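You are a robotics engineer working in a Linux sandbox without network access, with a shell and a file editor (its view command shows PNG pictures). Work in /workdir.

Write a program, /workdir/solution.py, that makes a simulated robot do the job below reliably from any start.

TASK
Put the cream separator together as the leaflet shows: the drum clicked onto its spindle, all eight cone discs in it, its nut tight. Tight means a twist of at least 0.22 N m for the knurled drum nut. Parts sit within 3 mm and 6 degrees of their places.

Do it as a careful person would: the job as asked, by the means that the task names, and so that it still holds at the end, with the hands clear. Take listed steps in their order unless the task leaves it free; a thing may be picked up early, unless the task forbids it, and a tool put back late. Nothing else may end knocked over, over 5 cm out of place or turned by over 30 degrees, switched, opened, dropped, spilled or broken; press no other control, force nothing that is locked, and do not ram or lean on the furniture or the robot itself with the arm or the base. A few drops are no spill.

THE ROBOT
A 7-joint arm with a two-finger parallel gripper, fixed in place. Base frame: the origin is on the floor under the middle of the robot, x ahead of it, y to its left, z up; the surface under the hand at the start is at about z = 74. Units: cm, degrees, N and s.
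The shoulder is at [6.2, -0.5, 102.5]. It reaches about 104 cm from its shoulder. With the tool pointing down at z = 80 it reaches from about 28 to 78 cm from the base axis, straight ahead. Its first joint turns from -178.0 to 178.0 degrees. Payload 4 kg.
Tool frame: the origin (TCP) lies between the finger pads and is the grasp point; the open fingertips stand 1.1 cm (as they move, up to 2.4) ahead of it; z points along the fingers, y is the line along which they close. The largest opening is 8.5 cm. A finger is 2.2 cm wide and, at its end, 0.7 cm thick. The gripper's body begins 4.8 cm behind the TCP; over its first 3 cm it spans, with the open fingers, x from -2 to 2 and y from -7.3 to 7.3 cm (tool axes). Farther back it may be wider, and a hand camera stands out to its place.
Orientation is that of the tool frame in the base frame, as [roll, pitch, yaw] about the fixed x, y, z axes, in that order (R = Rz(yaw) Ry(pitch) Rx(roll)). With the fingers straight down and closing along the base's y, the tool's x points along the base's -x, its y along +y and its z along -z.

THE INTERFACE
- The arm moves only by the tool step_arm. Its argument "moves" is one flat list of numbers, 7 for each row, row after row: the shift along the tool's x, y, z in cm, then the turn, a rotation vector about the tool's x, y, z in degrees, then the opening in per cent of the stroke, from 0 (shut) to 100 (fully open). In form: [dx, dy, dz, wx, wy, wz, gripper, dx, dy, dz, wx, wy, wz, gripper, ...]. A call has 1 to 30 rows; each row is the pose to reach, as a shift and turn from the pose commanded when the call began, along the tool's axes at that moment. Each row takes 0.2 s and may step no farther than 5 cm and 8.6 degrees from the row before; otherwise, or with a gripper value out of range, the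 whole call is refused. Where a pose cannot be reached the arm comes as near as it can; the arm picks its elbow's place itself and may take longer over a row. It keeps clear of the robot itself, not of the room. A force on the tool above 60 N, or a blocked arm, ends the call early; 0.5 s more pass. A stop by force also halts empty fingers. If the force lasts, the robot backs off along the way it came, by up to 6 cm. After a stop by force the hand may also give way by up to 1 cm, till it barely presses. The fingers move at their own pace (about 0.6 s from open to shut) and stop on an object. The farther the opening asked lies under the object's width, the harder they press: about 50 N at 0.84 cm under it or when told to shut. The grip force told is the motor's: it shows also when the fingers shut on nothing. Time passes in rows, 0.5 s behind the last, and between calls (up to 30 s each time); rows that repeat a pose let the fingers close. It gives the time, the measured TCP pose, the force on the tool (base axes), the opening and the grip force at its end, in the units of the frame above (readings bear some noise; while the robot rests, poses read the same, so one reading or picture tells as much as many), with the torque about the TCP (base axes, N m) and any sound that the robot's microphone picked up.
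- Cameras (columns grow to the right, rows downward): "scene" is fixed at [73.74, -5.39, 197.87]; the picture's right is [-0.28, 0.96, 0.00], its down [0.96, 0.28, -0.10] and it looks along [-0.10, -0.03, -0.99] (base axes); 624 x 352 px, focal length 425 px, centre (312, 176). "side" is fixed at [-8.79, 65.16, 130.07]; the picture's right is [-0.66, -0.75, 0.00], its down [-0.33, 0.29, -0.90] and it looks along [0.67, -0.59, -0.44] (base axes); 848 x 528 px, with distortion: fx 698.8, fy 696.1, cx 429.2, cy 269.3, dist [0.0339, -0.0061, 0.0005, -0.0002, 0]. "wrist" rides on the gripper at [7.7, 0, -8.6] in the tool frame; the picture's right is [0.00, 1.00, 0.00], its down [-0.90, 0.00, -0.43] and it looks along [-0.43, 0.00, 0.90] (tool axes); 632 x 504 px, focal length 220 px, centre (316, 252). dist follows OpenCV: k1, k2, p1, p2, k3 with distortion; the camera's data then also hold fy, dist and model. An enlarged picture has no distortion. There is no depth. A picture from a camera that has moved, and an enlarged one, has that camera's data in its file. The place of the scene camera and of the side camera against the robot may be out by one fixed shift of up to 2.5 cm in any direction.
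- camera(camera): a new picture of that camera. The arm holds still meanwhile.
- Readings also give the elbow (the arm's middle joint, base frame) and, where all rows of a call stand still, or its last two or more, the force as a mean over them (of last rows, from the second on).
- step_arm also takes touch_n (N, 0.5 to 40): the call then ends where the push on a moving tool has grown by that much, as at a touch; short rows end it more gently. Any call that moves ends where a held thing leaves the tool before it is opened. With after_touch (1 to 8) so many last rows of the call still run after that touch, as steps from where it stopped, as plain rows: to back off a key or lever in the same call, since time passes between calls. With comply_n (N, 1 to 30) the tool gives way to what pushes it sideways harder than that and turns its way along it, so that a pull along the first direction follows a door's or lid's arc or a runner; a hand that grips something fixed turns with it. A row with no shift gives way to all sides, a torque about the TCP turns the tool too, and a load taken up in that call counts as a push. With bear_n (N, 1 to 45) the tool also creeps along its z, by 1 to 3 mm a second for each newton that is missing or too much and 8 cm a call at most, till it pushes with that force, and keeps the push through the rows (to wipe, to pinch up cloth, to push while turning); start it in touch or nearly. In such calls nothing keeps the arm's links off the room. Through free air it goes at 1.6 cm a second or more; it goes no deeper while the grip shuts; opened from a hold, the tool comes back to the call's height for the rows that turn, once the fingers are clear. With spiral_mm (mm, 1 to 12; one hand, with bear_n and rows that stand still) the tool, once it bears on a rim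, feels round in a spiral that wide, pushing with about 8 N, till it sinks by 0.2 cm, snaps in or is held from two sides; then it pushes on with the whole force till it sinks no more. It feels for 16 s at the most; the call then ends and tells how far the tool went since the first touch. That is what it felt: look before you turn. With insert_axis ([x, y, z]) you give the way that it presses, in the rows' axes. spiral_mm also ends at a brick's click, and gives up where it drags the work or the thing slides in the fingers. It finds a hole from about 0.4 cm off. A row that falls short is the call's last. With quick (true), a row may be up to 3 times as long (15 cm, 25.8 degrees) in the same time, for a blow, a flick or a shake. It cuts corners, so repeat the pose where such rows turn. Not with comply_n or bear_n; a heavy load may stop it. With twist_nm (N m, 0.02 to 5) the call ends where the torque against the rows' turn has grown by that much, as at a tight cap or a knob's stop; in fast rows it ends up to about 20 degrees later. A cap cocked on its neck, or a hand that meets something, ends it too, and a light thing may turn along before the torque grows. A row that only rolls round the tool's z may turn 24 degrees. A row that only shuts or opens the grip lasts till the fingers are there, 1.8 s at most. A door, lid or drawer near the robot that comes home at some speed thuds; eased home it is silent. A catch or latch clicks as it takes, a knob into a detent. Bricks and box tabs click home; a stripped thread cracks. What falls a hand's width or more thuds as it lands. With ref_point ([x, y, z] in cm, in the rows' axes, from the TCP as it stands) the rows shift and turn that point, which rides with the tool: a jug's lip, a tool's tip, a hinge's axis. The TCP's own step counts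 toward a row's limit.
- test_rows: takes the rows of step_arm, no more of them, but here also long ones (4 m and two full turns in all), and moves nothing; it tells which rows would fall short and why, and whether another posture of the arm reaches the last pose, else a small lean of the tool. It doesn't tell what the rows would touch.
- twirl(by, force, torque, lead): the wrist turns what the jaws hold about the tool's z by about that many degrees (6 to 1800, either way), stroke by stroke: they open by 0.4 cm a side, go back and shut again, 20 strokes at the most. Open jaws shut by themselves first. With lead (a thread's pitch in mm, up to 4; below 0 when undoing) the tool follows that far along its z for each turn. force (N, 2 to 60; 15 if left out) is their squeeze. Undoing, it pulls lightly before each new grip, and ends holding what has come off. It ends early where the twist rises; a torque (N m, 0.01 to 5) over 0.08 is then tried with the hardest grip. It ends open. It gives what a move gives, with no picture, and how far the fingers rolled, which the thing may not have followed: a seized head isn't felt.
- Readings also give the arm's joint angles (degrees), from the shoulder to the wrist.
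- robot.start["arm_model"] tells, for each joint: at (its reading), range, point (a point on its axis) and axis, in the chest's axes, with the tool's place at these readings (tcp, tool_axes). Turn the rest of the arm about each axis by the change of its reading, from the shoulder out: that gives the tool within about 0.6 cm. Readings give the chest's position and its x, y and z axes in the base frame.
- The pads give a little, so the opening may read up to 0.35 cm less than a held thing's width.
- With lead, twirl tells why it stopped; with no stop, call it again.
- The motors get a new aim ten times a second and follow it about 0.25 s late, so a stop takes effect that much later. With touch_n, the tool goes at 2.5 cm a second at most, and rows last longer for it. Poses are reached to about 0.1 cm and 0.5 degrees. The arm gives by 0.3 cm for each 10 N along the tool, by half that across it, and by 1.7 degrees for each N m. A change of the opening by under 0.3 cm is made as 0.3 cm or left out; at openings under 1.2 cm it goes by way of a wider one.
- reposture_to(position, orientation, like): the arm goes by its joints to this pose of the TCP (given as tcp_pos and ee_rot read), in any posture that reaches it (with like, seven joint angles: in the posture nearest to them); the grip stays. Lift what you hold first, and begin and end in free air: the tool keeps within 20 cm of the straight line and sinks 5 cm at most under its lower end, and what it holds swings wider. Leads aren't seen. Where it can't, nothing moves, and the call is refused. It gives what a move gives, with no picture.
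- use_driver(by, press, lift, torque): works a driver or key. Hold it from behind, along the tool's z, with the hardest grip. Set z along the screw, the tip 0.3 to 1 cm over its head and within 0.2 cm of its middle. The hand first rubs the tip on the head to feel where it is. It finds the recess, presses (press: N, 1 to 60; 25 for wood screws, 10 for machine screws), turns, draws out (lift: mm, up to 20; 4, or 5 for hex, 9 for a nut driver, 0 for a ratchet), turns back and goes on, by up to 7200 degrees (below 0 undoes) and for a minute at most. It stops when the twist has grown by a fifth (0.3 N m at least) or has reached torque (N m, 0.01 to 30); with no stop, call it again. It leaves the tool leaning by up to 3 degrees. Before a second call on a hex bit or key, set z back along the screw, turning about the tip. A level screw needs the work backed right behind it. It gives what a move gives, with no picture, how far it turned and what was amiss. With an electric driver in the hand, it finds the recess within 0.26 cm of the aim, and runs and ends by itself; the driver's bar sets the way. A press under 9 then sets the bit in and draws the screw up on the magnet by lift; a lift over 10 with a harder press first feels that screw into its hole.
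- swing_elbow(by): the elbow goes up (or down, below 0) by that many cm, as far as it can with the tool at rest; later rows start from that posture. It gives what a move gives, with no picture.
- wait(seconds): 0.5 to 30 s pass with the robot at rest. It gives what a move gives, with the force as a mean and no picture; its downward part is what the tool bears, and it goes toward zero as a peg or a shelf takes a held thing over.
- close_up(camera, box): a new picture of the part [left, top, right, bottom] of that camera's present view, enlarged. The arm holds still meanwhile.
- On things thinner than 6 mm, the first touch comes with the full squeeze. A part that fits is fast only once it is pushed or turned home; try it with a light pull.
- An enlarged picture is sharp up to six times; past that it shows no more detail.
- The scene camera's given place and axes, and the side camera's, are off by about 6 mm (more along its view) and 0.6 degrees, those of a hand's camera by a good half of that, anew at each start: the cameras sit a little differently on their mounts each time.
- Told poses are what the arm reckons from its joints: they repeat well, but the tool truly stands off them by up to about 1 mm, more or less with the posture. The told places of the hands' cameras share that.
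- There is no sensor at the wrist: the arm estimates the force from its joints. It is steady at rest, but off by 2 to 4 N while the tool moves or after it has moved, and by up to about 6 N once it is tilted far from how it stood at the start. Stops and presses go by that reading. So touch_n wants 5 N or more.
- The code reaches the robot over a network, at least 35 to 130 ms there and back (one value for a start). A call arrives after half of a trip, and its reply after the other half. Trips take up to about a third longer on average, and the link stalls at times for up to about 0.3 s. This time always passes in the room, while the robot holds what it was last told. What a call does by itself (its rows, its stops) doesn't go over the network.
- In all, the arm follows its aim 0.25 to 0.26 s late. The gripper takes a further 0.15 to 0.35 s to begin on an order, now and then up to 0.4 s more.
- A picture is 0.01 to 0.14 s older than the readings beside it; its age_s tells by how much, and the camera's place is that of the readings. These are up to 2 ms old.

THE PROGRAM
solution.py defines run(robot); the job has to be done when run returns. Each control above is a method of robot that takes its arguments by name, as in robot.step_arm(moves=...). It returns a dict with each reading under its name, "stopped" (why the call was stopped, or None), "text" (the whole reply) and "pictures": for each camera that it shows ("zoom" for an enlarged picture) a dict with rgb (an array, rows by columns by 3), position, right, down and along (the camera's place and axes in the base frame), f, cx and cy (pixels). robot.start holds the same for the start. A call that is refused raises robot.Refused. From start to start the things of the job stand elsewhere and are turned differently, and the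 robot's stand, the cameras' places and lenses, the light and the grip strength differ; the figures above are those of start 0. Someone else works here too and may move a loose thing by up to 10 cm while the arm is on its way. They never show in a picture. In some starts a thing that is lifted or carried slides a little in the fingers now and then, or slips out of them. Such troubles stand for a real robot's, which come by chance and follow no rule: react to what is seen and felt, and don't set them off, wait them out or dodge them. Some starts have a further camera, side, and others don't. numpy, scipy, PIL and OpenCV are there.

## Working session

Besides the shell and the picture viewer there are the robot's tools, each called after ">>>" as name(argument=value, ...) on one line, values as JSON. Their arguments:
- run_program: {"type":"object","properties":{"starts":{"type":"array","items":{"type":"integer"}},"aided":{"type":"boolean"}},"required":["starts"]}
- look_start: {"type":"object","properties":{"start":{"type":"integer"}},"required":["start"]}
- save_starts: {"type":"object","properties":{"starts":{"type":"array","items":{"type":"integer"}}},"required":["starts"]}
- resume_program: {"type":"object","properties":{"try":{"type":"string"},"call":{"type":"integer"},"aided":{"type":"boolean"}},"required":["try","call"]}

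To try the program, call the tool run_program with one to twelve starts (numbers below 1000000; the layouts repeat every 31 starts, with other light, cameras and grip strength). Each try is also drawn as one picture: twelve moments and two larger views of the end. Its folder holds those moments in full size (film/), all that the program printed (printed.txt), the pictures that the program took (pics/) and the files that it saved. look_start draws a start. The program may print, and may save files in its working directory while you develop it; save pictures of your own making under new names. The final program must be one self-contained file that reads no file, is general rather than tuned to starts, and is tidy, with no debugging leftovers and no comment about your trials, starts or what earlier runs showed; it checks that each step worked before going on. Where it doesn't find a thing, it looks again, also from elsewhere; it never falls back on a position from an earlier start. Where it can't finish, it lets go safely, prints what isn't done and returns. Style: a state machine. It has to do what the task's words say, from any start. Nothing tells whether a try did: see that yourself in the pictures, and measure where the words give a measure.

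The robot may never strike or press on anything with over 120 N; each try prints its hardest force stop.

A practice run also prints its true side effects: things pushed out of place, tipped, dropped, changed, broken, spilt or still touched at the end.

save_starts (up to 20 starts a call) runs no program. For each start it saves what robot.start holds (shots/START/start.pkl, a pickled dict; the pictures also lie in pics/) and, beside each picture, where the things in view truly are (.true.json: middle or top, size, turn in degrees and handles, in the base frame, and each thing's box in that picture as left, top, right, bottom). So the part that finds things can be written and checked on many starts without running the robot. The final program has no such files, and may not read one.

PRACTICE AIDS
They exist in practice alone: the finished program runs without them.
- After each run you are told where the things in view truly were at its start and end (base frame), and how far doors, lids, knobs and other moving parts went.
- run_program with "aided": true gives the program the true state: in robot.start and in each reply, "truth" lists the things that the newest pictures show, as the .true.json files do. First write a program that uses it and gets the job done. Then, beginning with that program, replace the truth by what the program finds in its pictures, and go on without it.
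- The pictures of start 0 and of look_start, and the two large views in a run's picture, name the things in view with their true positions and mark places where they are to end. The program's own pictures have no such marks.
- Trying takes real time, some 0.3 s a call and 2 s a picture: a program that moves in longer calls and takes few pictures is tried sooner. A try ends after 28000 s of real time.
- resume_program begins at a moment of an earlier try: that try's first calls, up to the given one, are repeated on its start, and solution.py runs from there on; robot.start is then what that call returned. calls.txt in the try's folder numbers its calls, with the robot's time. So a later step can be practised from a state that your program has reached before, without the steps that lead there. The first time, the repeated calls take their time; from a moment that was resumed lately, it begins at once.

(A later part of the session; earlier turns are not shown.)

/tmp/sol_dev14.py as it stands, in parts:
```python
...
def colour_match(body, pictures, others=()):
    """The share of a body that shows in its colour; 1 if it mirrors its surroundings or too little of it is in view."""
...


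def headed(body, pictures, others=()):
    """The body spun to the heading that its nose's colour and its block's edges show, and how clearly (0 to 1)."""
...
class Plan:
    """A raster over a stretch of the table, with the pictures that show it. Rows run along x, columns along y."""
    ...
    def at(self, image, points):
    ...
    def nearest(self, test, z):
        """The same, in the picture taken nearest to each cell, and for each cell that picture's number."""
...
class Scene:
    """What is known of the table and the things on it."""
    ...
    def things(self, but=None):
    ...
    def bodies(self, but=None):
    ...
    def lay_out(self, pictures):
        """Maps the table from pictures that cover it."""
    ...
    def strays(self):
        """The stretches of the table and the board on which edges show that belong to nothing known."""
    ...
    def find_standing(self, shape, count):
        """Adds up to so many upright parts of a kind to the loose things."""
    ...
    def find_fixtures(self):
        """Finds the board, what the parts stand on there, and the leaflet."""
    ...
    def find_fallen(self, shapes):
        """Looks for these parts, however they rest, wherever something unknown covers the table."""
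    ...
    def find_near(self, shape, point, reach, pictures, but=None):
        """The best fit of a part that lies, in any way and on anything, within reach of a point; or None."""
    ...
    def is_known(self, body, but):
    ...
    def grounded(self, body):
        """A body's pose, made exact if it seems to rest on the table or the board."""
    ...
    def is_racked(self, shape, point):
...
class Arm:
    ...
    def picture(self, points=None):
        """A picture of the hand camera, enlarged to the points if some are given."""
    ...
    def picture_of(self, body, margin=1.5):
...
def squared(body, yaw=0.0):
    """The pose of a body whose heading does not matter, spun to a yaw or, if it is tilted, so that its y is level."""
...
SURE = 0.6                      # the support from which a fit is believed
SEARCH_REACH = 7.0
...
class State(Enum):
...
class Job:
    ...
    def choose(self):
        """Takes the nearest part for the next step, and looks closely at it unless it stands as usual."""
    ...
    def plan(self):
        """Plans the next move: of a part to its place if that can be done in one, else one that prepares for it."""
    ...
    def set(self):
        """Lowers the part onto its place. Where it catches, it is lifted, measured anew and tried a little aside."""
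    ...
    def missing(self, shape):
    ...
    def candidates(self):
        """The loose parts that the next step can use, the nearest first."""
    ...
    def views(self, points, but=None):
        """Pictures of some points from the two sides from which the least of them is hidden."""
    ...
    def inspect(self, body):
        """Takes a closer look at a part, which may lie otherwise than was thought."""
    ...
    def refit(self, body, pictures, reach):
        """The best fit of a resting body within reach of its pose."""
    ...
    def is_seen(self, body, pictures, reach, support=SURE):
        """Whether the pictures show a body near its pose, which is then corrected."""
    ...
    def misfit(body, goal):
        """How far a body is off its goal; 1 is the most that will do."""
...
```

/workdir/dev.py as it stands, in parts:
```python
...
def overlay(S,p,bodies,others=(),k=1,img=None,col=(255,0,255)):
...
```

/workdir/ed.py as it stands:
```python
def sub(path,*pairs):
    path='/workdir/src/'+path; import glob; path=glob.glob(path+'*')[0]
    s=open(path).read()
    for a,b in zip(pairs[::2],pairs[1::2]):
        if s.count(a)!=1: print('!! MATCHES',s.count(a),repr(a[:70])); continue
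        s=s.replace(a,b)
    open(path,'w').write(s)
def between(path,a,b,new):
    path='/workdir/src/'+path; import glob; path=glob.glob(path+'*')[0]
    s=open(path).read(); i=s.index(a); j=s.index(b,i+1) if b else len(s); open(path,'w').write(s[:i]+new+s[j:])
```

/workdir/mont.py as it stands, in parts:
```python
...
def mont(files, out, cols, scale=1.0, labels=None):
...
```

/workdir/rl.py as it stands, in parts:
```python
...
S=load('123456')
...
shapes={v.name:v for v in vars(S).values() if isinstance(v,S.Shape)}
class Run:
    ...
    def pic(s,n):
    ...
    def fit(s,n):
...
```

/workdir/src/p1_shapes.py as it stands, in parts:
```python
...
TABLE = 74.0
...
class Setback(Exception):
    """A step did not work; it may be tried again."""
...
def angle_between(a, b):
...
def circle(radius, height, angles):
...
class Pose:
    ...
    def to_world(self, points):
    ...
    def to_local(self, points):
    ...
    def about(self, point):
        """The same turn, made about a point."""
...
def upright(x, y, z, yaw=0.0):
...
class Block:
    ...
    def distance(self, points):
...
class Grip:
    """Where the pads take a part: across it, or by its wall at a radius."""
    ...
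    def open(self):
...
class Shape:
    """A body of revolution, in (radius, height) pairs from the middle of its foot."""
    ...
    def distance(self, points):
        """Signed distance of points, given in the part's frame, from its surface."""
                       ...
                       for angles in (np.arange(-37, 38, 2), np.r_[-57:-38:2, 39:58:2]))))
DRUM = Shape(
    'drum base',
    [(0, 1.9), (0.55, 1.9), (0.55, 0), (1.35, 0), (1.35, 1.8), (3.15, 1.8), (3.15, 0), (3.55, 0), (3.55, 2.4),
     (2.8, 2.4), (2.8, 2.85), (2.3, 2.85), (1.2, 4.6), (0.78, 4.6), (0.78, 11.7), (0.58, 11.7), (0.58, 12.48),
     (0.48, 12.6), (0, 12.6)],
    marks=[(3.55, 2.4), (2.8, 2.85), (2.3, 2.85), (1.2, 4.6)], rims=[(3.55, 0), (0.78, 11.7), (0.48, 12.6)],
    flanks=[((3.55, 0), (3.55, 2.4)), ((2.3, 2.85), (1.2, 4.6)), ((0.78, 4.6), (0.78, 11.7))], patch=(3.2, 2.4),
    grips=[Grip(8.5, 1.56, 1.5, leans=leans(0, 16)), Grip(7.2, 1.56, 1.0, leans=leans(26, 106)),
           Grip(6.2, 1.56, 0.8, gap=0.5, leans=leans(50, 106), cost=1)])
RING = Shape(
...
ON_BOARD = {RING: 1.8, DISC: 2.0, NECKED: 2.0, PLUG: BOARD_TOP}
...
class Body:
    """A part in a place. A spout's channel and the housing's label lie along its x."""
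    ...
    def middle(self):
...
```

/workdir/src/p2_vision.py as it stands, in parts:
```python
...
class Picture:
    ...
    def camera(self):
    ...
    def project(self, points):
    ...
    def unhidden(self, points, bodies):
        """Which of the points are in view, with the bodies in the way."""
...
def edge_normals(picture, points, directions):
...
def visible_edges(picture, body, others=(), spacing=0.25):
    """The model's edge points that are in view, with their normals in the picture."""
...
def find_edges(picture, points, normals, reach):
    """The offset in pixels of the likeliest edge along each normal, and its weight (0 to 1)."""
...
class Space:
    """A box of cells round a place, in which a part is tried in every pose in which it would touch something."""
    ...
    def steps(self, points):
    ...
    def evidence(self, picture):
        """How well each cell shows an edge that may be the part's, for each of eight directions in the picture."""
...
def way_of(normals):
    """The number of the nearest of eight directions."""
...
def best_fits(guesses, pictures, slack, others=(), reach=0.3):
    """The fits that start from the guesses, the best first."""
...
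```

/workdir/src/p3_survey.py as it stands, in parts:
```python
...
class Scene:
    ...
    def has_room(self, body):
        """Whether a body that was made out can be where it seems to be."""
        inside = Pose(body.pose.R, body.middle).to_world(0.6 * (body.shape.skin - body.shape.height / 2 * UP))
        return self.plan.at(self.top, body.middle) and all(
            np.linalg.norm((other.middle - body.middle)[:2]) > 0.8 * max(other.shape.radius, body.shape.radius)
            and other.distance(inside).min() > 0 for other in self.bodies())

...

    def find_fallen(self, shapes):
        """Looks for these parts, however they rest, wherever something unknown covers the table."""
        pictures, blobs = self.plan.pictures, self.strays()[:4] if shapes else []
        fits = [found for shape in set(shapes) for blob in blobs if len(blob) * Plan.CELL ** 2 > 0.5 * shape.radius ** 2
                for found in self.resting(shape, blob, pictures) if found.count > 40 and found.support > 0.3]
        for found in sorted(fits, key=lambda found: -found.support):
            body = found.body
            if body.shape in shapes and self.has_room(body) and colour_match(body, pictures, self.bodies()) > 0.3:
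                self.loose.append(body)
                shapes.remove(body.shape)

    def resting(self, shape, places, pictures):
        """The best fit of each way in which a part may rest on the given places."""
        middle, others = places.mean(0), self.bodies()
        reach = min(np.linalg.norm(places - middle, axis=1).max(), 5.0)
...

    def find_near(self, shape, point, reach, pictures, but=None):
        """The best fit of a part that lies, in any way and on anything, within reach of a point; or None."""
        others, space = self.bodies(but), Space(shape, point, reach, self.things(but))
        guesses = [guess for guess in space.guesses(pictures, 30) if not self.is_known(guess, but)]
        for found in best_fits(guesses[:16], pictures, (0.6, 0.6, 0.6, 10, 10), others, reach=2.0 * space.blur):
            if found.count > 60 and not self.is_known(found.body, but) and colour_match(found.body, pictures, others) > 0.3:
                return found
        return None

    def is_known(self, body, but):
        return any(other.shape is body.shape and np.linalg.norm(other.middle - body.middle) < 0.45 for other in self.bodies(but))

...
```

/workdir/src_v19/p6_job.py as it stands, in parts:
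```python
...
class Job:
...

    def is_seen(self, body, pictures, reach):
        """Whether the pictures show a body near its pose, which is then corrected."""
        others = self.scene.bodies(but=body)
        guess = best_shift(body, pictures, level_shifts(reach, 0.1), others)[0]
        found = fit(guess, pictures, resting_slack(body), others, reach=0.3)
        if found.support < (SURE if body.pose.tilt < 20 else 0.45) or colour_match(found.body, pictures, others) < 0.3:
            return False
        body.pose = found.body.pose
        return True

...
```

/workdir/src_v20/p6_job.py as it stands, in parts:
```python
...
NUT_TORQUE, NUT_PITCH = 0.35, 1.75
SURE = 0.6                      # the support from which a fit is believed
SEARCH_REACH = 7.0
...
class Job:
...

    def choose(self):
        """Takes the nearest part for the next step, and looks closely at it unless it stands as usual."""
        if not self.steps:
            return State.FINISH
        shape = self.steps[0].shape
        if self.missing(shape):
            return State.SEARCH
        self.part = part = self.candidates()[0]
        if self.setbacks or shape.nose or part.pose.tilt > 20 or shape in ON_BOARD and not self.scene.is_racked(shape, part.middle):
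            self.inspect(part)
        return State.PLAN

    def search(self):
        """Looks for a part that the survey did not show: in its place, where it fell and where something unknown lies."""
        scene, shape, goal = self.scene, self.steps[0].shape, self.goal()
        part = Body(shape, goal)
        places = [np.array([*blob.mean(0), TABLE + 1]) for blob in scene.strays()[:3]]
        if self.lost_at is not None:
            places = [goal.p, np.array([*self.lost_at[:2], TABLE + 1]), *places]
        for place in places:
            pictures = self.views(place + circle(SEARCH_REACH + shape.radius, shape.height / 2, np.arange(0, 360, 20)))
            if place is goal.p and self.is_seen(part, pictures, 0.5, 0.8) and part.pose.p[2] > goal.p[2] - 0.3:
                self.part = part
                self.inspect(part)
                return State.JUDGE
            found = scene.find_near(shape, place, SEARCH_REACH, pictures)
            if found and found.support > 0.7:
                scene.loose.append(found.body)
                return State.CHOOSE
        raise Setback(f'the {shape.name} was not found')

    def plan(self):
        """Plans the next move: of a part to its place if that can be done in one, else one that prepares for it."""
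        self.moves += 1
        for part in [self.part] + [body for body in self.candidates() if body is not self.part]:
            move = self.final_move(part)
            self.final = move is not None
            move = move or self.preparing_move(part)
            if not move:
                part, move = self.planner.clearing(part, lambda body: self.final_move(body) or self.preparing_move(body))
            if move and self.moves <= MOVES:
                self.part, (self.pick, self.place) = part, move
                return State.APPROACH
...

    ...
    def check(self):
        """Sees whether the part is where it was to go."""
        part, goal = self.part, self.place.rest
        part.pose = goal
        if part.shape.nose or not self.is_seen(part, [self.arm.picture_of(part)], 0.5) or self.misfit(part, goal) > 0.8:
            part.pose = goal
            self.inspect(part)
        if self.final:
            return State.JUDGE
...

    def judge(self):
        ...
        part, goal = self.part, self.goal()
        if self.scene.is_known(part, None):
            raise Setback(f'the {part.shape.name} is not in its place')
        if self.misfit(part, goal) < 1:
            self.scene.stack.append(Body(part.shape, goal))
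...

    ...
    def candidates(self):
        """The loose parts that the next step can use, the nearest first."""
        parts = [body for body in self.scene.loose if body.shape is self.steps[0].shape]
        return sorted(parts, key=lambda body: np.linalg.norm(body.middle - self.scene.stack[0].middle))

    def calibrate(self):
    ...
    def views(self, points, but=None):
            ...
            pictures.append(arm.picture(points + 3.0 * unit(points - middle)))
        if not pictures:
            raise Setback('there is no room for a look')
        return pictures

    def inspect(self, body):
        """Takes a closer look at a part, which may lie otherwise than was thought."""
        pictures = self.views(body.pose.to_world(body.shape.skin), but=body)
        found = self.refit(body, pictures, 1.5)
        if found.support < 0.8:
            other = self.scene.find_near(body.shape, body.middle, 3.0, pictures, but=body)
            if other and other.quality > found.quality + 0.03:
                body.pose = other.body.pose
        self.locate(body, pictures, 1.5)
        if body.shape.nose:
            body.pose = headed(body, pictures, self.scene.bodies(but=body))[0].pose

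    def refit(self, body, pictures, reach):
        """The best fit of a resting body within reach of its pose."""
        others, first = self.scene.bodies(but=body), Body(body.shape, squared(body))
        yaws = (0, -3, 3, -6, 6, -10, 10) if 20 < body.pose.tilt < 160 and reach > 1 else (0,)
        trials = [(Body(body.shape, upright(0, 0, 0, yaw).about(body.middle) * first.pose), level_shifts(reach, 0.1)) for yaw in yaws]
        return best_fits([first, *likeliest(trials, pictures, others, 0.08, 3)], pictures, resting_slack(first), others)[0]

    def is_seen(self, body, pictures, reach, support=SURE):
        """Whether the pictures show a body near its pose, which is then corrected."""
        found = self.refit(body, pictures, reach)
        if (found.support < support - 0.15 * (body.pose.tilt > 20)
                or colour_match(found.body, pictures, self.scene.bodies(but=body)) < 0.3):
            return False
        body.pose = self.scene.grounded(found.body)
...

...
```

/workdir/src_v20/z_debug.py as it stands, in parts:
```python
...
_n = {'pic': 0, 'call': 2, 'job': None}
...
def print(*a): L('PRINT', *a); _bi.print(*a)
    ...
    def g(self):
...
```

```bash
cd /workdir && cat > st.py <<'E'
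import sys,glob,re,collections,numpy as np
D=collections.defaultdict(list)
for d in sum((glob.glob('/workdir/runs/'+g) for g in sys.argv[1:]),[]):
    st=''
    for l in open(d+'/log.txt'):
        if re.match(r'[A-Z]{3,} .*\(c\d+\)',l): st=l.split()[0]
        m=re.match(r'  fit (?!near)(.*?) i\[(.*?)\] sup (\S+).* tilt (\S+)',l)
        if m and st!='SURVEY': D[st,m.group(1),float(m.group(4))>20].append(float(m.group(3)))
for k in sorted(D):
    v=np.sort(D[k])
    if k[2] or v[0]<0.8: print(k,len(v),v[:6],np.median(v).round(2))
E
python3 st.py '019*' '020*' '021*'; cat t6.py
```

```text
('APPROACH', 'cone disc', True) 12 [0.72 0.77 0.78 0.78 0.78 0.79] 0.8
('APPROACH', 'drum base', False) 37 [0.08 0.94 0.94 0.95 0.95 0.95] 0.97
('APPROACH', 'drum base', True) 48 [0.55 0.56 0.58 0.59 0.6  0.61] 0.8
('APPROACH', 'drum hood', False) 23 [0.09 0.9  0.92 0.96 0.96 0.96] 0.98
('APPROACH', 'drum hood', True) 2 [0.92 0.93] 0.92
('APPROACH', 'drum nut', False) 24 [0.5  0.98 0.99 0.99 0.99 0.99] 1.0
('APPROACH', 'drum nut', True) 4 [0.3  0.33 0.33 0.33] 0.33
('CHECK', 'cone disc', False) 99 [0.29 0.78 0.79 0.86 0.9  0.9 ] 0.98
('CHECK', 'drum base', False) 33 [0.54 0.89 0.9  0.91 0.93 0.94] 0.99
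('CHECK', 'drum base', True) 7 [0.53 0.55 0.57 0.59 0.62 0.78] 0.59
('CHOOSE', 'cone disc', False) 4 [0.49 0.49 0.51 0.53] 0.5
('CHOOSE', 'cone disc', True) 25 [0.61 0.63 0.64 0.64 0.7  0.83] 0.89
('CHOOSE', 'drum base', True) 32 [0.36 0.48 0.54 0.57 0.58 0.59] 0.68
('CHOOSE', 'drum hood', True) 2 [0.95 0.95] 0.95
('CHOOSE', 'drum nut', False) 14 [0.32 0.33 0.34 0.36 0.94 0.94] 0.94
('CHOOSE', 'drum nut', True) 4 [0.46 0.46 0.47 0.49] 0.46
('CHOOSE', 'rubber ring', False) 4 [0.62 0.92 0.92 0.93] 0.92
('FASTEN', 'plug', False) 13 [0.66 0.76 0.8  0.81 0.83 0.83] 0.84
('GRASP', 'cone disc', True) 3 [1. 1. 1.] 1.0
('GRASP', 'cream spout', False) 17 [0.36 0.6  0.63 0.64 0.73 0.93] 0.94
('GRASP', 'drum base', True) 35 [0.54 0.6  0.67 0.69 0.72 0.72] 0.87
('GRASP', 'drum hood', True) 1 [0.96] 0.96
('GRASP', 'milk spout', False) 10 [0.46 0.52 0.69 0.92 0.94 0.95] 0.94
('GRASP', 'plug', False) 10 [0.64 0.66 0.79 0.82 0.85 0.89] 0.87
('SEARCH', 'cone disc', False) 1 [0.58] 0.58
('SEARCH', 'drum base', False) 7 [0.26 0.26 0.27 0.28 0.29 0.3 ] 0.28
('SET', 'cone disc', True) 2 [0.83 1.  ] 0.92
('SET', 'drum base', False) 37 [0.5  0.57 0.6  0.71 0.79 0.8 ] 0.97
('SET', 'drum base', True) 16 [0.67 0.69 0.72 0.72 0.74 0.76] 0.79
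('SET', 'float', False) 13 [0.66 0.68 0.78 0.82 0.96 0.97] 0.98
('SET', 'plug', False) 10 [0.64 0.68 0.82 0.82 0.85 0.88] 0.86
"""t6.py RUN[:a:b] or start-number ... : survey replay"""
from rl import *
import sys
ims=[]; _f=S.fit; sup=[]
def f2(*a,**k): r=_f(*a,**k); sup.append((round(r.support,2),round(r.body.pose.tilt))); return r
for name in sys.argv[1:]:
    sc=S.Scene()
    if name.isdigit():
        ps=ovs(S,int(name)); sc.lay_out(ps); H=sc.plan.standing(S.HOUSING,74)[0][0]; sc.stack=[S.fit(H,ps,(1,1,.1,.01,.01),reach=.8,free_mount=True).body]
    else:
        n,a,b=(name.split(':')+[1,4])[:3]; R=Run(n); ps=[R.pic(n) for n in range(int(a),int(b)+1)]; sc.stack=[R.fit(5)[0]]
    sc.lay_out(ps); S.fit=f2; sup.clear(); t=time.time()
    for sh in S.SEARCH_ORDER: sc.find_standing(sh,8 if sh is S.DISC else 1)
    sc.find_fixtures(); blobs=sc.strays(); miss=[sh for sh in S.SEARCH_ORDER if sum(b.shape is sh for b in sc.loose)<(8 if sh is S.DISC else 1)]
    sc.find_fallen(list(miss))
    S.fit=_f; print(name,len(sc.loose),[m.name for m in miss],sc.loose[-1].pose.p,[int(len(b)*.04) for b in blobs[:5]],[(float(a),b) for a,b in sorted(sup)[::-1][:3]],'%.0fs'%(time.time()-t))
    im=np.zeros(sc.top.shape+(3,),np.uint8); num=sc.plan.nearest(S.is_smooth,74)[1]
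    for k,p in enumerate(ps): v,c=sc.plan.view(p,75); im[num==k]=v[num==k]
    for b in blobs: ix=tuple(np.rint((b-sc.plan.low)/.2).astype(int).T); im[ix]=im[ix]//2+np.array([127,0,0],np.uint8)
    P=np.concatenate([sc.plan.xy,np.full(sc.top.shape+(1,),74.5)],-1)
    for th in sc.things():
        d=np.min([th.distance(P+[0,0,z]) for z in ((0,1,2,3,5) if isinstance(th,S.Body) else (0,))],0); im[np.abs(d-.1)<.1]=(255,0,255)
    im[cv2.morphologyEx(np.uint8(sc.top),cv2.MORPH_GRADIENT,np.ones((2,2)))>0]=(0,255,0)
    ims.append(im[::-1,::-1][30:-30,30:-30].copy())
mont(ims,'v/a.png',min(len(ims),3),1 if len(ims)<3 else .68,sys.argv[1:])
```

```bash
cd /workdir && grep -H "fit drum base i\[[0-9]*, [0-9]*\] sup 0.[345].* tilt 10" runs/02[01]*/log.txt runs/019*/log.txt | cut -c1-75 | head -8; cat > t17.py <<'E'
from rl import *
import sys
ims=[]
for a in sys.argv[1:]:
    run,n=a.split(':'); R=Run(run); p=R.pic(int(n)); b,oth,sup=R.fit(int(n))
    pts,nr=S.visible_edges(p,b,oth); sc=p.f/p.camera.to_local(b.middle)[2]; off,w=S.find_edges(p,pts,nr,max(2,.15*sc))
    im=cv2.resize(p.rgb,None,fx=1.25,fy=1.25,interpolation=cv2.INTER_CUBIC)
    for x,o,ww in zip(p.project(pts),off,w):
        cv2.circle(im,tuple(int(v) for v in (x+.5)*1.25),1,(0,255,0) if abs(o)/max(sc,15)<.06 and ww>.25 else (255,0,0) if ww>.25 else (0,0,255),-1)
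    ims.append(im)
mont(ims,'v/a.png',2,1,sys.argv[1:])
E
```

```text
runs/021_start1/log.txt:  fit drum base i[10, 11] sup 0.59 q0.32 n526 p[ 57
runs/021_start1/log.txt:  fit drum base i[10, 11] sup 0.59 q0.32 n526 p[ 57
runs/019_start15/log.txt:  fit drum base i[10, 11] sup 0.59 n505 p[51.41 -3
runs/019_start20/log.txt:  fit drum base i[10, 11] sup 0.36 n512 p[62.72 -2
runs/019_start20/log.txt:  fit drum base i[25, 26] sup 0.57 n551 p[ 44.16 -
runs/019_start20/log.txt:  fit drum base i[28, 29] sup 0.58 n475 p[ 43.91 -
runs/019_start20/log.txt:  fit drum base i[36, 37] sup 0.58 n548 p[ 45.73 -
runs/019_start22/log.txt:  fit drum base i[10, 11] sup 0.54 n552 p[30.7  -0
```

```bash
cd /workdir && python3 t17.py 021_start1:10 021_start1:11 019_start22:10 019_start20:26
```

```text
(no output)
```

View /workdir/v/a.png

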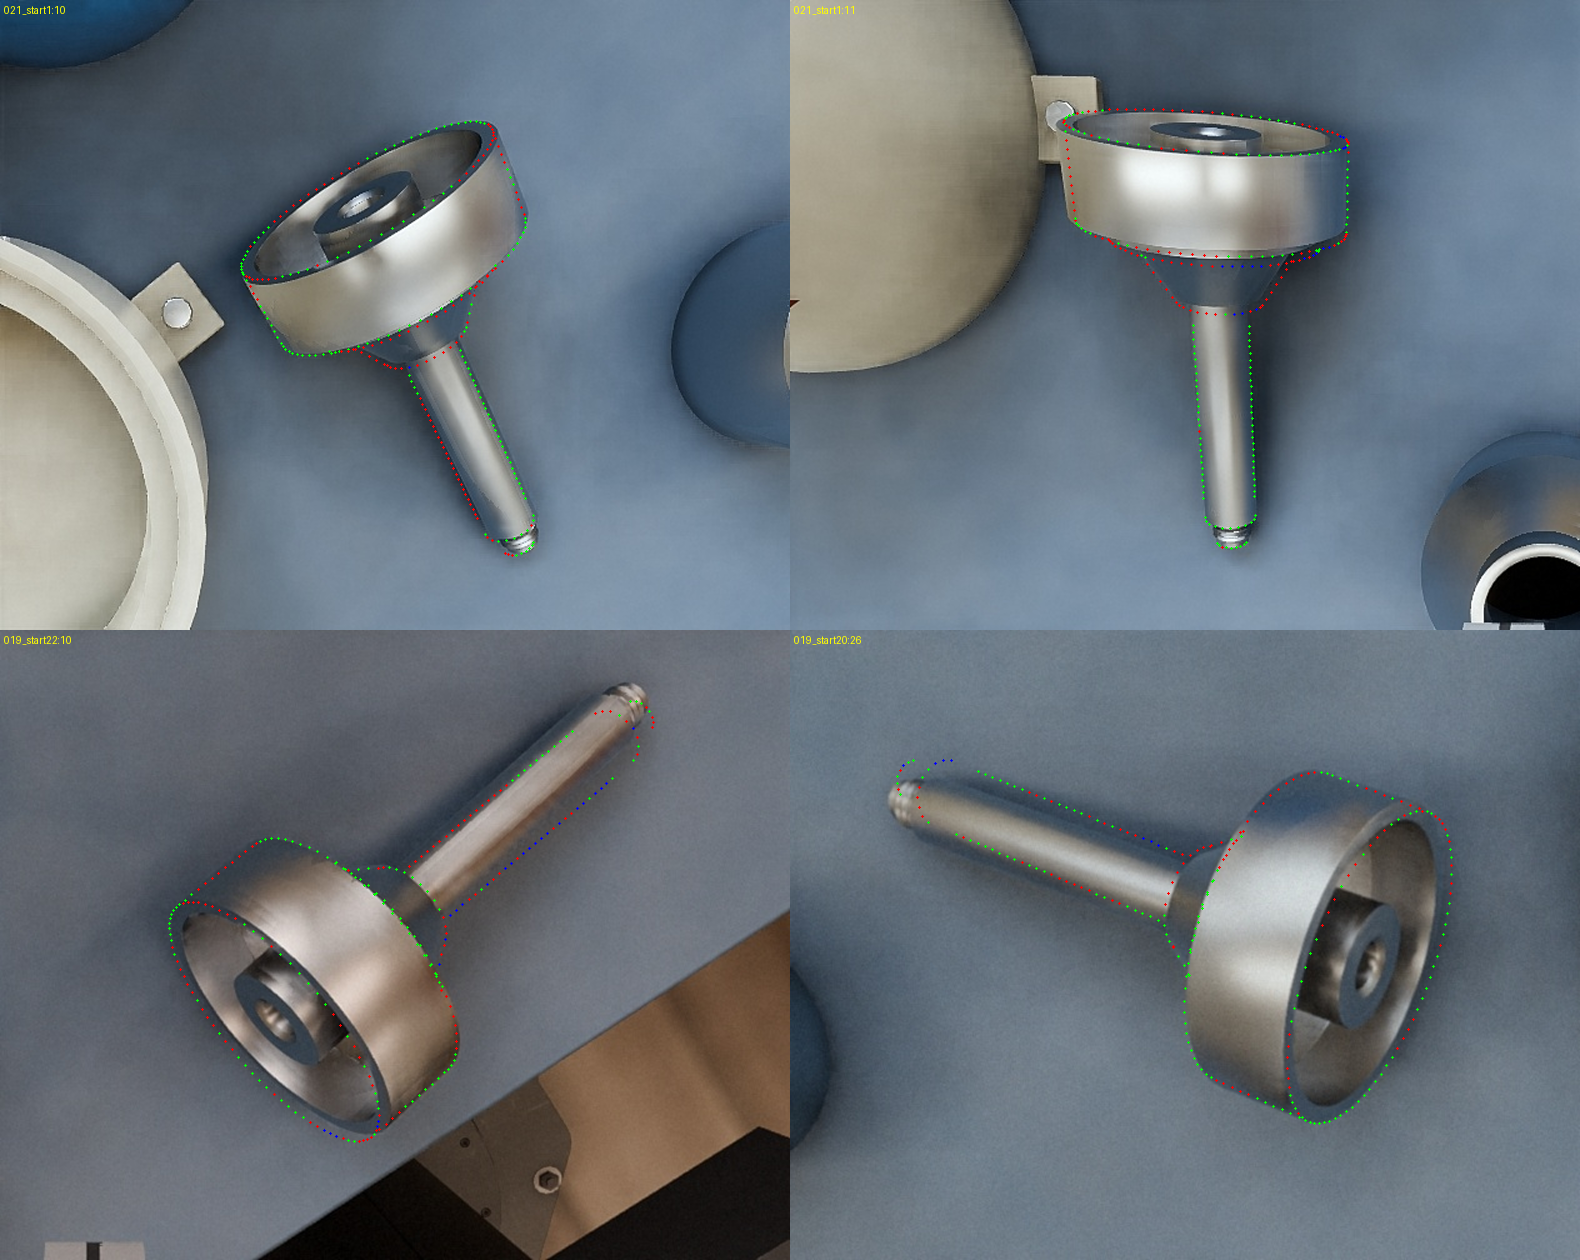

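```bash
cd /workdir && cat > m6.py <<'E'
from rl import *
import sys
from dataclasses import replace
D=S.DRUM
circ=[[3.55,2.4],[2.8,2.85],[2.2,2.85],[1.05,4.5],[3.55,0],[3.2,0],[1.35,0.1],[0.5,0.1],[0.78,11.7],[0.48,12.6]]
def shape():
    c=[tuple(x) for x in circ]
    out=[(0,1.9),(c[7][0],1.9),c[7],c[6],(c[6][0],1.8),(c[5][0],1.8),c[5],c[4],c[0],(c[1][0],c[0][1]),c[1],c[2],c[3],(0.78,c[3][1]),c[8],(0.58,11.7),(0.58,12.48),c[9],(0,c[9][1])]
    out=[(r,max(z,0)) for r,z in out]; out[7]=(out[7][0],0)
    return replace(D,outline=out,marks=c[:4],rims=c[4:],flanks=[(c[4],c[0]),(c[2],c[3]),((0.78,c[3][1]),c[8])])
cases=[]
for d in sorted(glob.glob('runs/02[01]*')+glob.glob('runs/019*')):
    R=Run(d[5:]); seen=set()
    for f in R.fits[::-1]:
        if f[0]=='drum base' and len(f[1])==2 and f[4]>.5 and tuple(f[1]) not in seen:
            seen.add(tuple(f[1])); cases.append([[R.pic(n) for n in f[1]],S.Pose(f[2],f[3]),[S.Body(shapes[o[0]],S.Pose(o[1],o[2])) for o in f[5] if o[0]=='housing']])
print(len(cases),sum(c[1].tilt>20 for c in cases))
for it in range(4):
    sh=shape(); rows=[[] for _ in circ]; sup=[]
    for c in cases:
        ps,pose,oth=c; b=S.Body(sh,pose); b=S.Body(sh,S.squared(b))
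        gs=[b]+([S.Body(sh,S.upright(0,0,0,y).about(b.middle)*b.pose) for y in (-3,3)] if it==0 and pose.tilt>20 else [])
        f=S.best_fits(gs,ps,(.3,.3,.3,3,3),oth,.3)[0]; c[1]=f.body.pose; sup.append((f.support,f.body.pose.tilt,f.body.pose.p[2]))
        for k,(r,z) in enumerate(circ):
            ang=np.arange(0,360,6); P=c[1].to_world(S.circle(r,z,ang)); T=S.circle(1,0,ang+90)@c[1].R.T; Rr=S.circle(1,0,ang)@c[1].R.T
            for p in ps:
                v=p.unhidden(P,[f.body]+oth)
                if v.sum()<3: continue
                n=S.edge_normals(p,P,T)[v]; sc=p.f/p.camera.to_local(f.body.middle)[2]
                off,w=S.find_edges(p,P[v],n,max(2,(.2 if it<2 else .1)*sc))
                J=[((p.project(P[v]+.01*dv)-p.project(P[v]))*n).sum(1)/.01/sc for dv in (Rr[v],c[1].axis)]
                rows[k].append(np.c_[J[0],J[1],off/sc,w*(3 if pose.tilt>20 else 1)])
    for k in range(len(circ)):
        A=np.concatenate(rows[k]); x=np.zeros(2)
        for _ in range(8):
            w=A[:,3]/(1+((A[:,:2]@x-A[:,2])/.05)**2); x=np.linalg.solve(A[:,:2].T@(w[:,None]*A[:,:2])+np.eye(2),A[:,:2].T@(w*A[:,2]))
        circ[k]=[round(circ[k][0]+x[0],3),round(circ[k][1]+x[1],3)]
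    sup=np.array(sup); ly=sup[:,1]>20
    print(np.array(circ).round(2).tolist(),'\n lying',np.sort(sup[ly,0])[:5],sup[ly].mean(0),sup[ly].std(0),'up',sup[~ly].mean(0),flush=True)
E
timeout 570 python3 m6.py
```

```text
66 46
[[3.54, 2.4], [2.81, 2.81], [2.29, 2.79], [1.15, 4.51], [3.52, 0.03], [3.18, 0.02], [1.39, 0.11], [0.48, 0.09], [0.77, 11.7], [0.48, 12.6]] 
 lying [0.36 0.57 0.59 0.6  0.61] [  0.68 107.28  78.62] [0.08 8.78 2.59] up [ 0.85  0.11 74.12]
[[3.54, 2.39], [2.81, 2.79], [2.29, 2.76], [1.16, 4.5], [3.52, 0.06], [3.18, 0.04], [1.4, 0.11], [0.45, 0.08], [0.77, 11.7], [0.48, 12.59]] 
 lying [0.35 0.62 0.62 0.62 0.64] [  0.76 107.24  78.62] [0.11 8.79 2.59] up [ 0.94  0.12 74.14]
[[3.54, 2.38], [2.81, 2.78], [2.29, 2.74], [1.16, 4.49], [3.52, 0.07], [3.18, 0.05], [1.4, 0.1], [0.43, 0.08], [0.77, 11.69], [0.48, 12.59]] 
 lying [0.36 0.61 0.62 0.63 0.66] [  0.77 107.37  78.63] [0.11 8.74 2.59] up [ 0.94  0.15 74.16]
[[3.54, 2.37], [2.81, 2.77], [2.29, 2.73], [1.16, 4.49], [3.53, 0.09], [3.18, 0.07], [1.38, 0.08], [0.42, 0.09], [0.77, 11.69], [0.49, 12.59]] 
 lying [0.36 0.61 0.67 0.67 0.69] [  0.79 107.55  78.65] [0.11 8.7  2.59] up [ 0.94  0.18 74.16]
```

```bash
cd /workdir && python3 - <<'E'
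from ed import *
between('p1', "DRUM = Shape(", "    grips=[Grip(8.5, 1.56", '''DRUM = Shape(
    'drum base',
    [(0, 1.9), (0.5, 1.9), (0.5, 0.08), (1.38, 0.08), (1.38, 1.8), (3.18, 1.8), (3.18, 0), (3.55, 0), (3.55, 2.4),
     (2.8, 2.4), (2.8, 2.8), (2.3, 2.8), (1.16, 4.5), (0.78, 4.5), (0.78, 11.7), (0.58, 11.7), (0.58, 12.48),
     (0.48, 12.6), (0, 12.6)],
    marks=[(3.54, 2.39), (2.81, 2.79), (2.29, 2.77), (1.16, 4.5)],
    rims=[(3.53, 0.06), (3.18, 0.05), (1.38, 0.08), (0.78, 11.7), (0.48, 12.6)],
    flanks=[((3.54, 0), (3.54, 2.4)), ((2.29, 2.77), (1.16, 4.5)), ((0.78, 4.5), (0.78, 11.7))], patch=(3.2, 2.4),
''')
between('p3', "    def find_fallen(self, shapes):", "    def find_near(self", '''    def find_fallen(self, shapes):
        """Looks for these parts, however they lie, wherever something unknown covers the table."""
        for blob in self.strays()[:4] if shapes else []:
            place = np.array([*blob.mean(0), TABLE])
            reach = min(np.linalg.norm(blob - place[:2], axis=1).max(), 6.0)
            pictures = sorted(self.plan.pictures, key=lambda picture: np.linalg.norm(picture.camera.p - place))[:3]
            fits = [self.find_near(shape, place, reach, pictures) for shape in set(shapes)
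                    if len(blob) * Plan.CELL ** 2 > 0.5 * shape.radius ** 2]
            best = max((found for found in fits if found), key=lambda found: found.quality, default=None)
            if best:
                self.loose.append(Body(best.body.shape, self.grounded(best.body)))
                shapes.remove(best.body.shape)

''')
between('p3', "    def find_near(self", "    def is_known(self, body, but):", '''    def find_near(self, shape, point, reach, pictures, but=None):
        """The best fit of a part that lies, in any way and on anything, within reach of a point; or None."""
        others, space = self.bodies(but), Space(shape, point, reach, self.things(but))
        guesses = [guess for guess in space.guesses(pictures, 24) if not self.is_known(guess, but)]
        for found in best_fits(guesses[:12], pictures, (0.6, 0.6, 0.6, 10, 10), others, reach=2.0 * space.blur):
            if (found.count > 60 and found.support > 0.5 and not self.is_known(found.body, but)
                    and colour_match(found.body, pictures, others) > 0.3):
                return found
        return None

''')
sub('p3', """        return self.plan.at(self.top, body.middle) and all(
""", """        if not self.is_racked(body.shape, body.middle) and any(
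                isinstance(fixture, Body) and fixture.distance(inside).min() < 0 for fixture in self.fixtures):
            return False
        return self.plan.at(self.top, body.middle) and all(
""")
between('p6', "    def choose(self):", "    def plan(self):", '''    def choose(self):
        """Takes a part for the next step, and looks closely at it unless it stands as usual."""
        if not self.steps:
            return State.FINISH
        shape = self.steps[0].shape
        if self.missing(shape):
            return State.SEARCH
        self.part = part = self.candidates()[0]
        astray = shape in ON_BOARD and not self.scene.is_racked(shape, part.middle)
        if (self.setbacks or shape.nose or astray or part.pose.tilt > 20) and not self.inspect(part):
            self.scene.loose.remove(part)
            return State.CHOOSE
        return State.PLAN

    def search(self):
        """Looks for a part that the survey did not show: in its place, where it fell and where something unknown lies."""
        scene, shape, goal = self.scene, self.steps[0].shape, self.goal()
        places = [np.array([*blob.mean(0), TABLE]) for blob in scene.strays()[:3]]
        if self.lost_at is not None:
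            below = np.array([*self.lost_at[:2], TABLE])
            places = [goal.p, below, *places, *(below + circle(1.6 * SEARCH_REACH, 0, np.arange(0, 360, 60)))]
        for place in places:
            pictures = self.views(place + circle(SEARCH_REACH + shape.radius, shape.height / 2 + 1, np.arange(0, 360, 20)))
            found = pictures and scene.find_near(shape, place, SEARCH_REACH, pictures)
            if found and self.inspect(found.body):
                self.part = found.body
                if self.misfit(self.part, goal) < 1:
                    return State.JUDGE
                scene.loose.append(self.part)
                return State.PLAN
        raise Setback(f'the {shape.name} was not found')

''')
sub('p6', """            part.pose = goal
            self.inspect(part)
        if self.final:""", """            part.pose = goal
            if not self.inspect(part):
                self.lost_at = goal.p
                raise Setback(f'the {part.shape.name} is not where it was put')
        if self.final:""",
"""        \"\"\"The loose parts that the next step can use, the nearest first.\"\"\"
        parts = [body for body in self.scene.loose if body.shape is self.steps[0].shape]
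        return sorted(parts, key=lambda body: np.linalg.norm(body.middle - self.scene.stack[0].middle))
""", """        \"\"\"The loose parts that the next step can use: those off their racks first, then the nearest.\"\"\"
        scene = self.scene
        return sorted((body for body in scene.loose if body.shape is self.steps[0].shape), key=lambda body: (
            scene.is_racked(body.shape, body.middle), np.linalg.norm(body.middle - scene.stack[0].middle)))
""", """        if not pictures:
            raise Setback('there is no room for a look')
        return pictures
""", """        return pictures
""")
between('p6', "    def inspect(self, body):", "    def refit(self", '''    def inspect(self, body):
        """Takes a closer look at a part, which may lie otherwise than was thought. Tells whether it is there."""
        pictures = self.views(body.pose.to_world(body.shape.skin), but=body)
        if not pictures:
            return False
        found = self.refit(body, pictures, 1.5)
        if found.support < 0.85:
            other = self.scene.find_near(body.shape, body.middle, 3.0, pictures, but=body)
            if other and other.quality > found.quality + 0.03:
                body.pose = other.body.pose
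        if not self.is_seen(body, pictures, 1.5) or self.scene.is_known(body, body):
            return False
        if body.shape.nose:
            body.pose = headed(body, pictures, self.scene.bodies(but=body))[0].pose
        return True

''')
sub('p6', "def is_seen(self, body, pictures, reach, support=SURE):", "def is_seen(self, body, pictures, reach):",
"""        if (found.support < support - 0.15 * (body.pose.tilt > 20)
                or colour_match(found.body, pictures, self.scene.bodies(but=body)) < 0.3):
""", """        if found.support < SURE or colour_match(found.body, pictures, self.scene.bodies(but=body)) < 0.3:
""", """        if self.scene.is_known(part, None):
            raise Setback(f'the {part.shape.name} is not in its place')
""", "", "SURE = 0.6   ", "SURE = 0.55  ",
"""        if part.shape.nose or not self.is_seen(part, [self.arm.picture_of(part)], 0.5) or self.misfit(part, goal) > 0.8:""",
"""        if part.shape.nose or not self.is_seen(part, [self.arm.picture_of(part)], 0.5) or self.misfit(part, goal) > 0.8:""")
E
cat > t6.py <<'E'
"""t6.py RUNGLOB : survey replay for fallen parts"""
from rl import *
import sys
for d in sum((sorted(glob.glob('runs/'+g)) for g in sys.argv[1:]),[]):
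    sc=S.Scene(); R=Run(d[5:]); ps=[R.pic(n) for n in range(1,5)]; sc.stack=[R.fit(5)[0]]
    sc.lay_out(ps)
    for sh in S.SEARCH_ORDER: sc.find_standing(sh,8 if sh is S.DISC else 1)
    sc.find_fixtures(); miss=[sh for sh in S.SEARCH_ORDER if sum(b.shape is sh for b in sc.loose)<(8 if sh is S.DISC else 1)]
    n=len(sc.loose); t=time.time(); _n=S.Scene.find_near; log=[]
    def fn(*a,**k): r=_n(*a,**k); log.append(r and (round(float(r.support),2),round(float(r.quality),2))); return r
    S.Scene.find_near=fn; sc.find_fallen(list(miss)); S.Scene.find_near=_n
    ref=R.fit(11)
    print(d[5:],[m.name for m in miss],log,[(b.middle-ref[0].middle,round(S.angle_between(b.pose.axis,ref[0].pose.axis),1),round(b.pose.tilt,1)) for b in sc.loose[n:]],np.round(sc.board.size,1),'%.0fs'%(time.time()-t),flush=True)
E
(timeout 570 python3 t6.py '019*' > v/a.txt 2>&1 & timeout 570 python3 t6.py '021*' '018*' '017*' > v/b.txt 2>&1; wait); cat v/a.txt v/b.txt | sed 's/np.float64//g; s/array//g'
```

```text
019_start15 ['drum base'] [(0.61, 0.36)] [(([ 0.17, -0.03,  0.04]), (1.1), (106.4))] [25.  33.4  0.8] 8s
019_start20 ['drum base'] [None] [] [25.  33.2  0.8] 9s
019_start21 ['drum base'] [(0.65, 0.38)] [(([ 0.  , -0.03, -0.01]), (1.4), (106.4))] [25.  33.3  0.8] 7s
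019_start22 ['drum base'] [(0.67, 0.38)] [(([ 0.1 , -0.11, -0.02]), (0.4), (106.4))] [25.  33.3  0.8] 6s
019_start23 ['drum base'] [(0.61, 0.35)] [(([ 0.05,  0.1 , -0.1 ]), (0.8), (106.4))] [25.  33.2  0.8] 7s
019_start24 ['drum base'] [(0.65, 0.38)] [(([ 0.09, -0.18, -0.01]), (1.4), (106.4))] [25.  33.2  0.8] 7s
019_start25 ['drum base'] [(0.63, 0.35)] [(([ 0.01, -0.04, -0.01]), (0.4), (106.4))] [25.  33.2  0.8] 7s
019_start26 ['drum base'] [(0.69, 0.41)] [(([-0.06,  0.29, -0.04]), (0.2), (106.4))] [25.  33.2  0.8] 7s
021_start0 ['drum base'] [(0.6, 0.36)] [(([ 0.15,  0.18, -0.17]), (1.6), (106.4))] [25.  33.2  0.8] 8s
021_start1 ['drum base'] [(0.71, 0.41)] [(([ 0.03, -0.2 ,  0.08]), (2.0), (106.4))] [25.  33.2  0.8] 10s
021_start3 ['drum base'] [(0.66, 0.4)] [(([ 0.  ,  0.03, -0.19]), (0.5), (106.4))] [25.  33.2  0.8] 8s
021_start4 ['cone disc', 'drum base'] [(0.62, 0.33), (0.63, 0.37), (0.53, 0.36)] [(([-0.24,  0.01, -0.23]), (1.9), (106.4)), (([-2.24, 48.86,  1.09]), (80.4), (66.3))] [25.  33.2  0.8] 13s
018_start15 ['drum base'] [(0.61, 0.36)] [(([ 0.04, -0.11,  0.05]), (0.4), (106.4))] [25.  33.3  0.8] 8s
018_start16 ['drum base'] [(0.51, 0.31)] [(([ 0.16,  0.3 , -0.06]), (4.8), (106.4))] [24.9 33.2  0.8] 7s
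018_start17 [] [] [] [25.  33.1  0.8] 0s
018_start18 ['drum base'] [(0.65, 0.36)] [(([-0.03,  0.22, -0.05]), (1.2), (106.4))] [25.  33.3  0.8] 7s
018_start19 ['drum base'] [(0.69, 0.4)] [(([ 0.5 ,  0.15, -0.01]), (2.6), (106.4))] [25.  33.1  0.8] 7s
018_start20 ['drum base'] [None] [] [25.  33.2  0.8] 9s
Traceback (most recent call last):
  File "/workdir/t6.py", line 5, in <module>
    sc=S.Scene(); R=Run(d[5:]); ps=[R.pic(n) for n in range(1,5)]; sc.stack=[R.fit(5)[0]]
                    ~~~^^^^^^^
  File "/workdir/rl.py", line 8, in __init__
    s.fits=pickle.load(open(s.d+'/fits.pkl','rb'))
                       ~~~~^^^^^^^^^^^^^^^^^^^^^^
FileNotFoundError: [Errno 2] No such file or directory: '/workdir/runs/017_start14/fits.pkl'
```

```bash
cd /workdir && grep -m1 "mount" runs/021_start4/log.txt | cut -c1-700; grep "fit cone disc i\[1, " runs/021_start4/log.txt | cut -c1-120; cat > t18.py <<'E'
from rl import *
import sys
R=Run('019_start20'); sc=S.Scene(); ps=[R.pic(n) for n in range(1,5)]; sc.stack=[R.fit(5)[0]]; sc.lay_out(ps)
for sh in S.SEARCH_ORDER: sc.find_standing(sh,8 if sh is S.DISC else 1)
sc.find_fixtures(); print([(b.mean(0),len(b)*.04,np.linalg.norm(b-b.mean(0),axis=1).max()) for b in sc.strays()[:4]], R.fit(11)[0].middle)
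_b=S.best_fits
def bf(g,*a,**k):
    r=_b(g,*a,**k); print([(x.middle.round(1).tolist(),round(x.pose.tilt)) for x in g[:4]]); print([(f.body.middle.round(1).tolist(),round(f.body.pose.tilt),round(float(f.support),2),round(float(f.quality),2)) for f in r[:4]]); bf.r=r; return r
S.best_fits=bf
sc.find_fallen([S.DRUM]); ims=[overlay(S,p,[bf.r[0].body],sc.bodies()) for p in ps[:3]]
R=Run('021_start4'); ims+=[R.pic(4).rgb]
mont(ims,'v/a.png',4,.62)
E
python3 t18.py
```

```text
  mount [ 0.03 -0.46  0.03] [ 0.4   0.26 -0.09] housing [48.42  2.26 74.09] label 180 [('milk tank', [43.0, -51.0], 0), ('milk spout', [67.0, -7.0], 0), ('cream spout', [63.0, -30.0], 0), ('float chamber', [40.0, -32.0], 0), ('necked disc', [49.0, 46.0], 0), ('rubber ring', [49.0, 35.0], 0), ('float', [62.0, 28.0], 0), ('plug', [49.0, 20.0], 0), ('drum hood', [35.0, -19.0], 0), ('drum nut', [41.0, 11.0], 0), ('cone disc', [41.0, 45.0], 0), ('cone disc', [41.0, 20.0], 0), ('cone disc', [41.0, 29.0], 0), ('cone disc', [41.0, 37.0], 0), ('cone disc', [32.0, 29.0], 0), ('cone disc', [32.0, 37.0], 0), ('cone disc', [32.0, 20.0], 0), ('drum base', [32.0, -0.0], 107), ('cone disc', [32.0, 45.0], 0)
  fit cone disc i[1, 2, 3, 4] sup 0.84 q0.52 n333 p[40.62 45.45  2.24] rel[-7.8  43.19  2.15] moved[ 0.02 -0.15  0.24] t
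  fit cone disc i[1, 2, 3, 4] sup 0.86 q0.49 n448 p[40.67 20.06  2.15] rel[-7.75 17.8   2.06] moved[0.07 0.06 0.15] tilt
  fit cone disc i[1, 2, 3, 4] sup 0.83 q0.42 n442 p[40.62 28.54  2.19] rel[-7.79 26.27  2.09] moved[ 0.02 -0.06  0.19] t
  fit cone disc i[1, 2, 3, 4] sup 0.82 q0.45 n438 p[40.62 37.04  2.14] rel[-7.8  34.78  2.05] moved[ 0.02 -0.16  0.14] t
  fit cone disc i[1, 2, 3, 4] sup 0.82 q0.44 n441 p[32.15 28.5   2.19] rel[-16.27  26.24   2.09] moved[ 0.15 -0.1   0.19
  fit cone disc i[1, 2, 3, 4] sup 0.75 q0.40 n334 p[32.06 37.09  2.1 ] rel[-16.36  34.83   2.01] moved[ 0.06 -0.11  0.1 
  fit cone disc i[1, 2, 3, 4] sup 0.81 q0.46 n371 p[32.18 20.01  2.15] rel[-16.24  17.75   2.05] moved[-0.02  0.01  0.15
  fit cone disc i[1, 2, 3, 4] sup 0.45 q0.21 n262 p[32.33 45.28  1.05] rel[-16.08  43.02   0.96] moved[-0.21  0.4   0.25
  fit cone disc i[1, 2, 3, 4] sup 0.42 q0.22 n203 p[32.83 44.    3.04] rel[-15.58  41.74   2.95] moved[0.05 0.38 0.04] t
[(array([72.6 , -4.73]), 52.6, np.float64(9.937836662944411))] [68.08 -5.24 76.27]
[([70.6, -5.7, 78.0], 83), ([70.6, -5.7, 77.0], 90), ([70.1, -5.7, 79.6], 69), ([69.6, -4.2, 80.1], 76)]
[([70.8, -5.6, 76.5], 93, 0.34, 0.18), ([72.4, -4.9, 80.1], 13, 0.36, 0.17), ([73.1, -7.4, 76.4], 96, 0.35, 0.16), ([69.8, -4.1, 79.7], 84, 0.32, 0.16)]
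```

View /workdir/v/a.png

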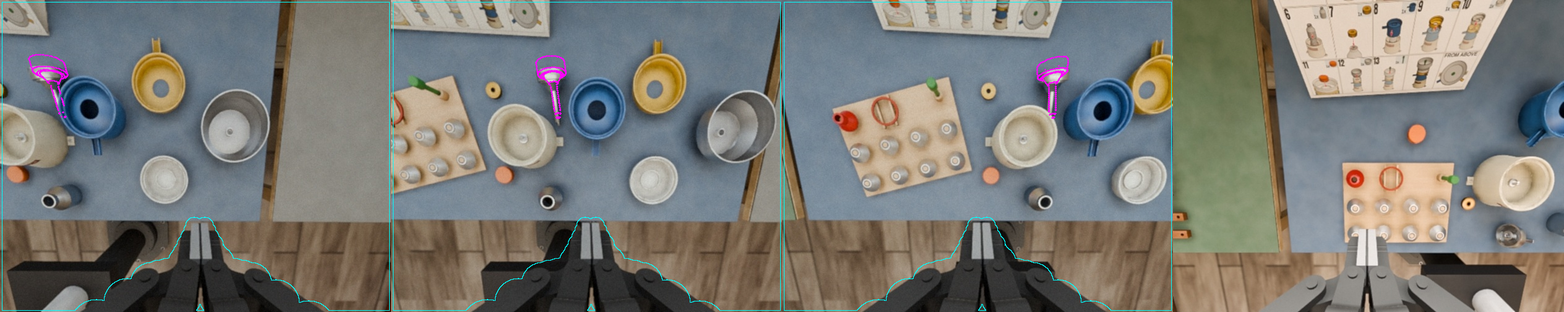

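```bash
cd /workdir && cat > t18.py <<'E'
from rl import *
import sys
R=Run('020_start20'); sc=S.Scene(); ps=[R.pic(n) for n in range(1,5)]; sc.stack=[R.fit(5)[0]]; sc.lay_out(ps)
for sh in S.SEARCH_ORDER: sc.find_standing(sh,8 if sh is S.DISC else 1)
sc.find_fixtures(); ref=R.fit(11); print(ref[0].middle,ref[2],ref[0].pose.tilt)
place=np.array([72.6,-4.7,74]); ps=ps[:3]
sp=S.Space(S.DRUM,place,6,sc.things()); ev=[sp.evidence(p) for p in ps]
def score(b):
    out=[]
    for p,e in zip(ps,ev):
        pts,nr=S.visible_edges(p,b,spacing=2*sp.cell); ix=np.rint((pts-sp.cells[0,0,0])/sp.cell).astype(int)
        out.append((round(float(e.reshape(8,*sp.cells.shape[:3])[(S.way_of(nr),*ix.T)].sum()),1),len(pts)))
    return out
f=S.fit(ref[0],ps,(.6,.6,.6,10,10),sc.bodies(),.3); print(f.support,f.quality,f.body.middle)
print(score(ref[0]))
for g in sp.guesses(ps,5): print(g.middle,round(g.pose.tilt),score(g))
ims=[]
for p in ps:
    c=p.project(ref[0].middle).astype(int); ims.append(cv2.resize(p.rgb[max(c[1]-60,0):c[1]+60,max(c[0]-60,0):max(c[0]-60,0)+120],None,fx=4,fy=4,interpolation=cv2.INTER_CUBIC))
mont(ims,'v/a.png',3,1)
E
python3 t18.py
```

```text
[68.79 -5.62 76.26] 0.6634615384615384 106.27771356065206
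0.6397727272727273 0.3162784348853583 [68.93 -5.51 76.31]
[(6.7, 77), (12.3, 78), (13.7, 68)]
[70.14 -5.13 78.05] 83 [(16.5, 84), (37.8, 83), (27.8, 84)]
[70.65 -5.64 77.04] 90 [(16.1, 82), (34.3, 84), (22.7, 82)]
[70.65 -5.13 79.57] 69 [(13.0, 87), (35.0, 88), (28.7, 87)]
[77.23  0.94 78.05] 125 [(13.3, 50), (14.2, 76), (17.4, 76)]
[69.13 -4.12 81.59] 83 [(5.7, 83), (23.7, 85), (25.9, 85)]
```

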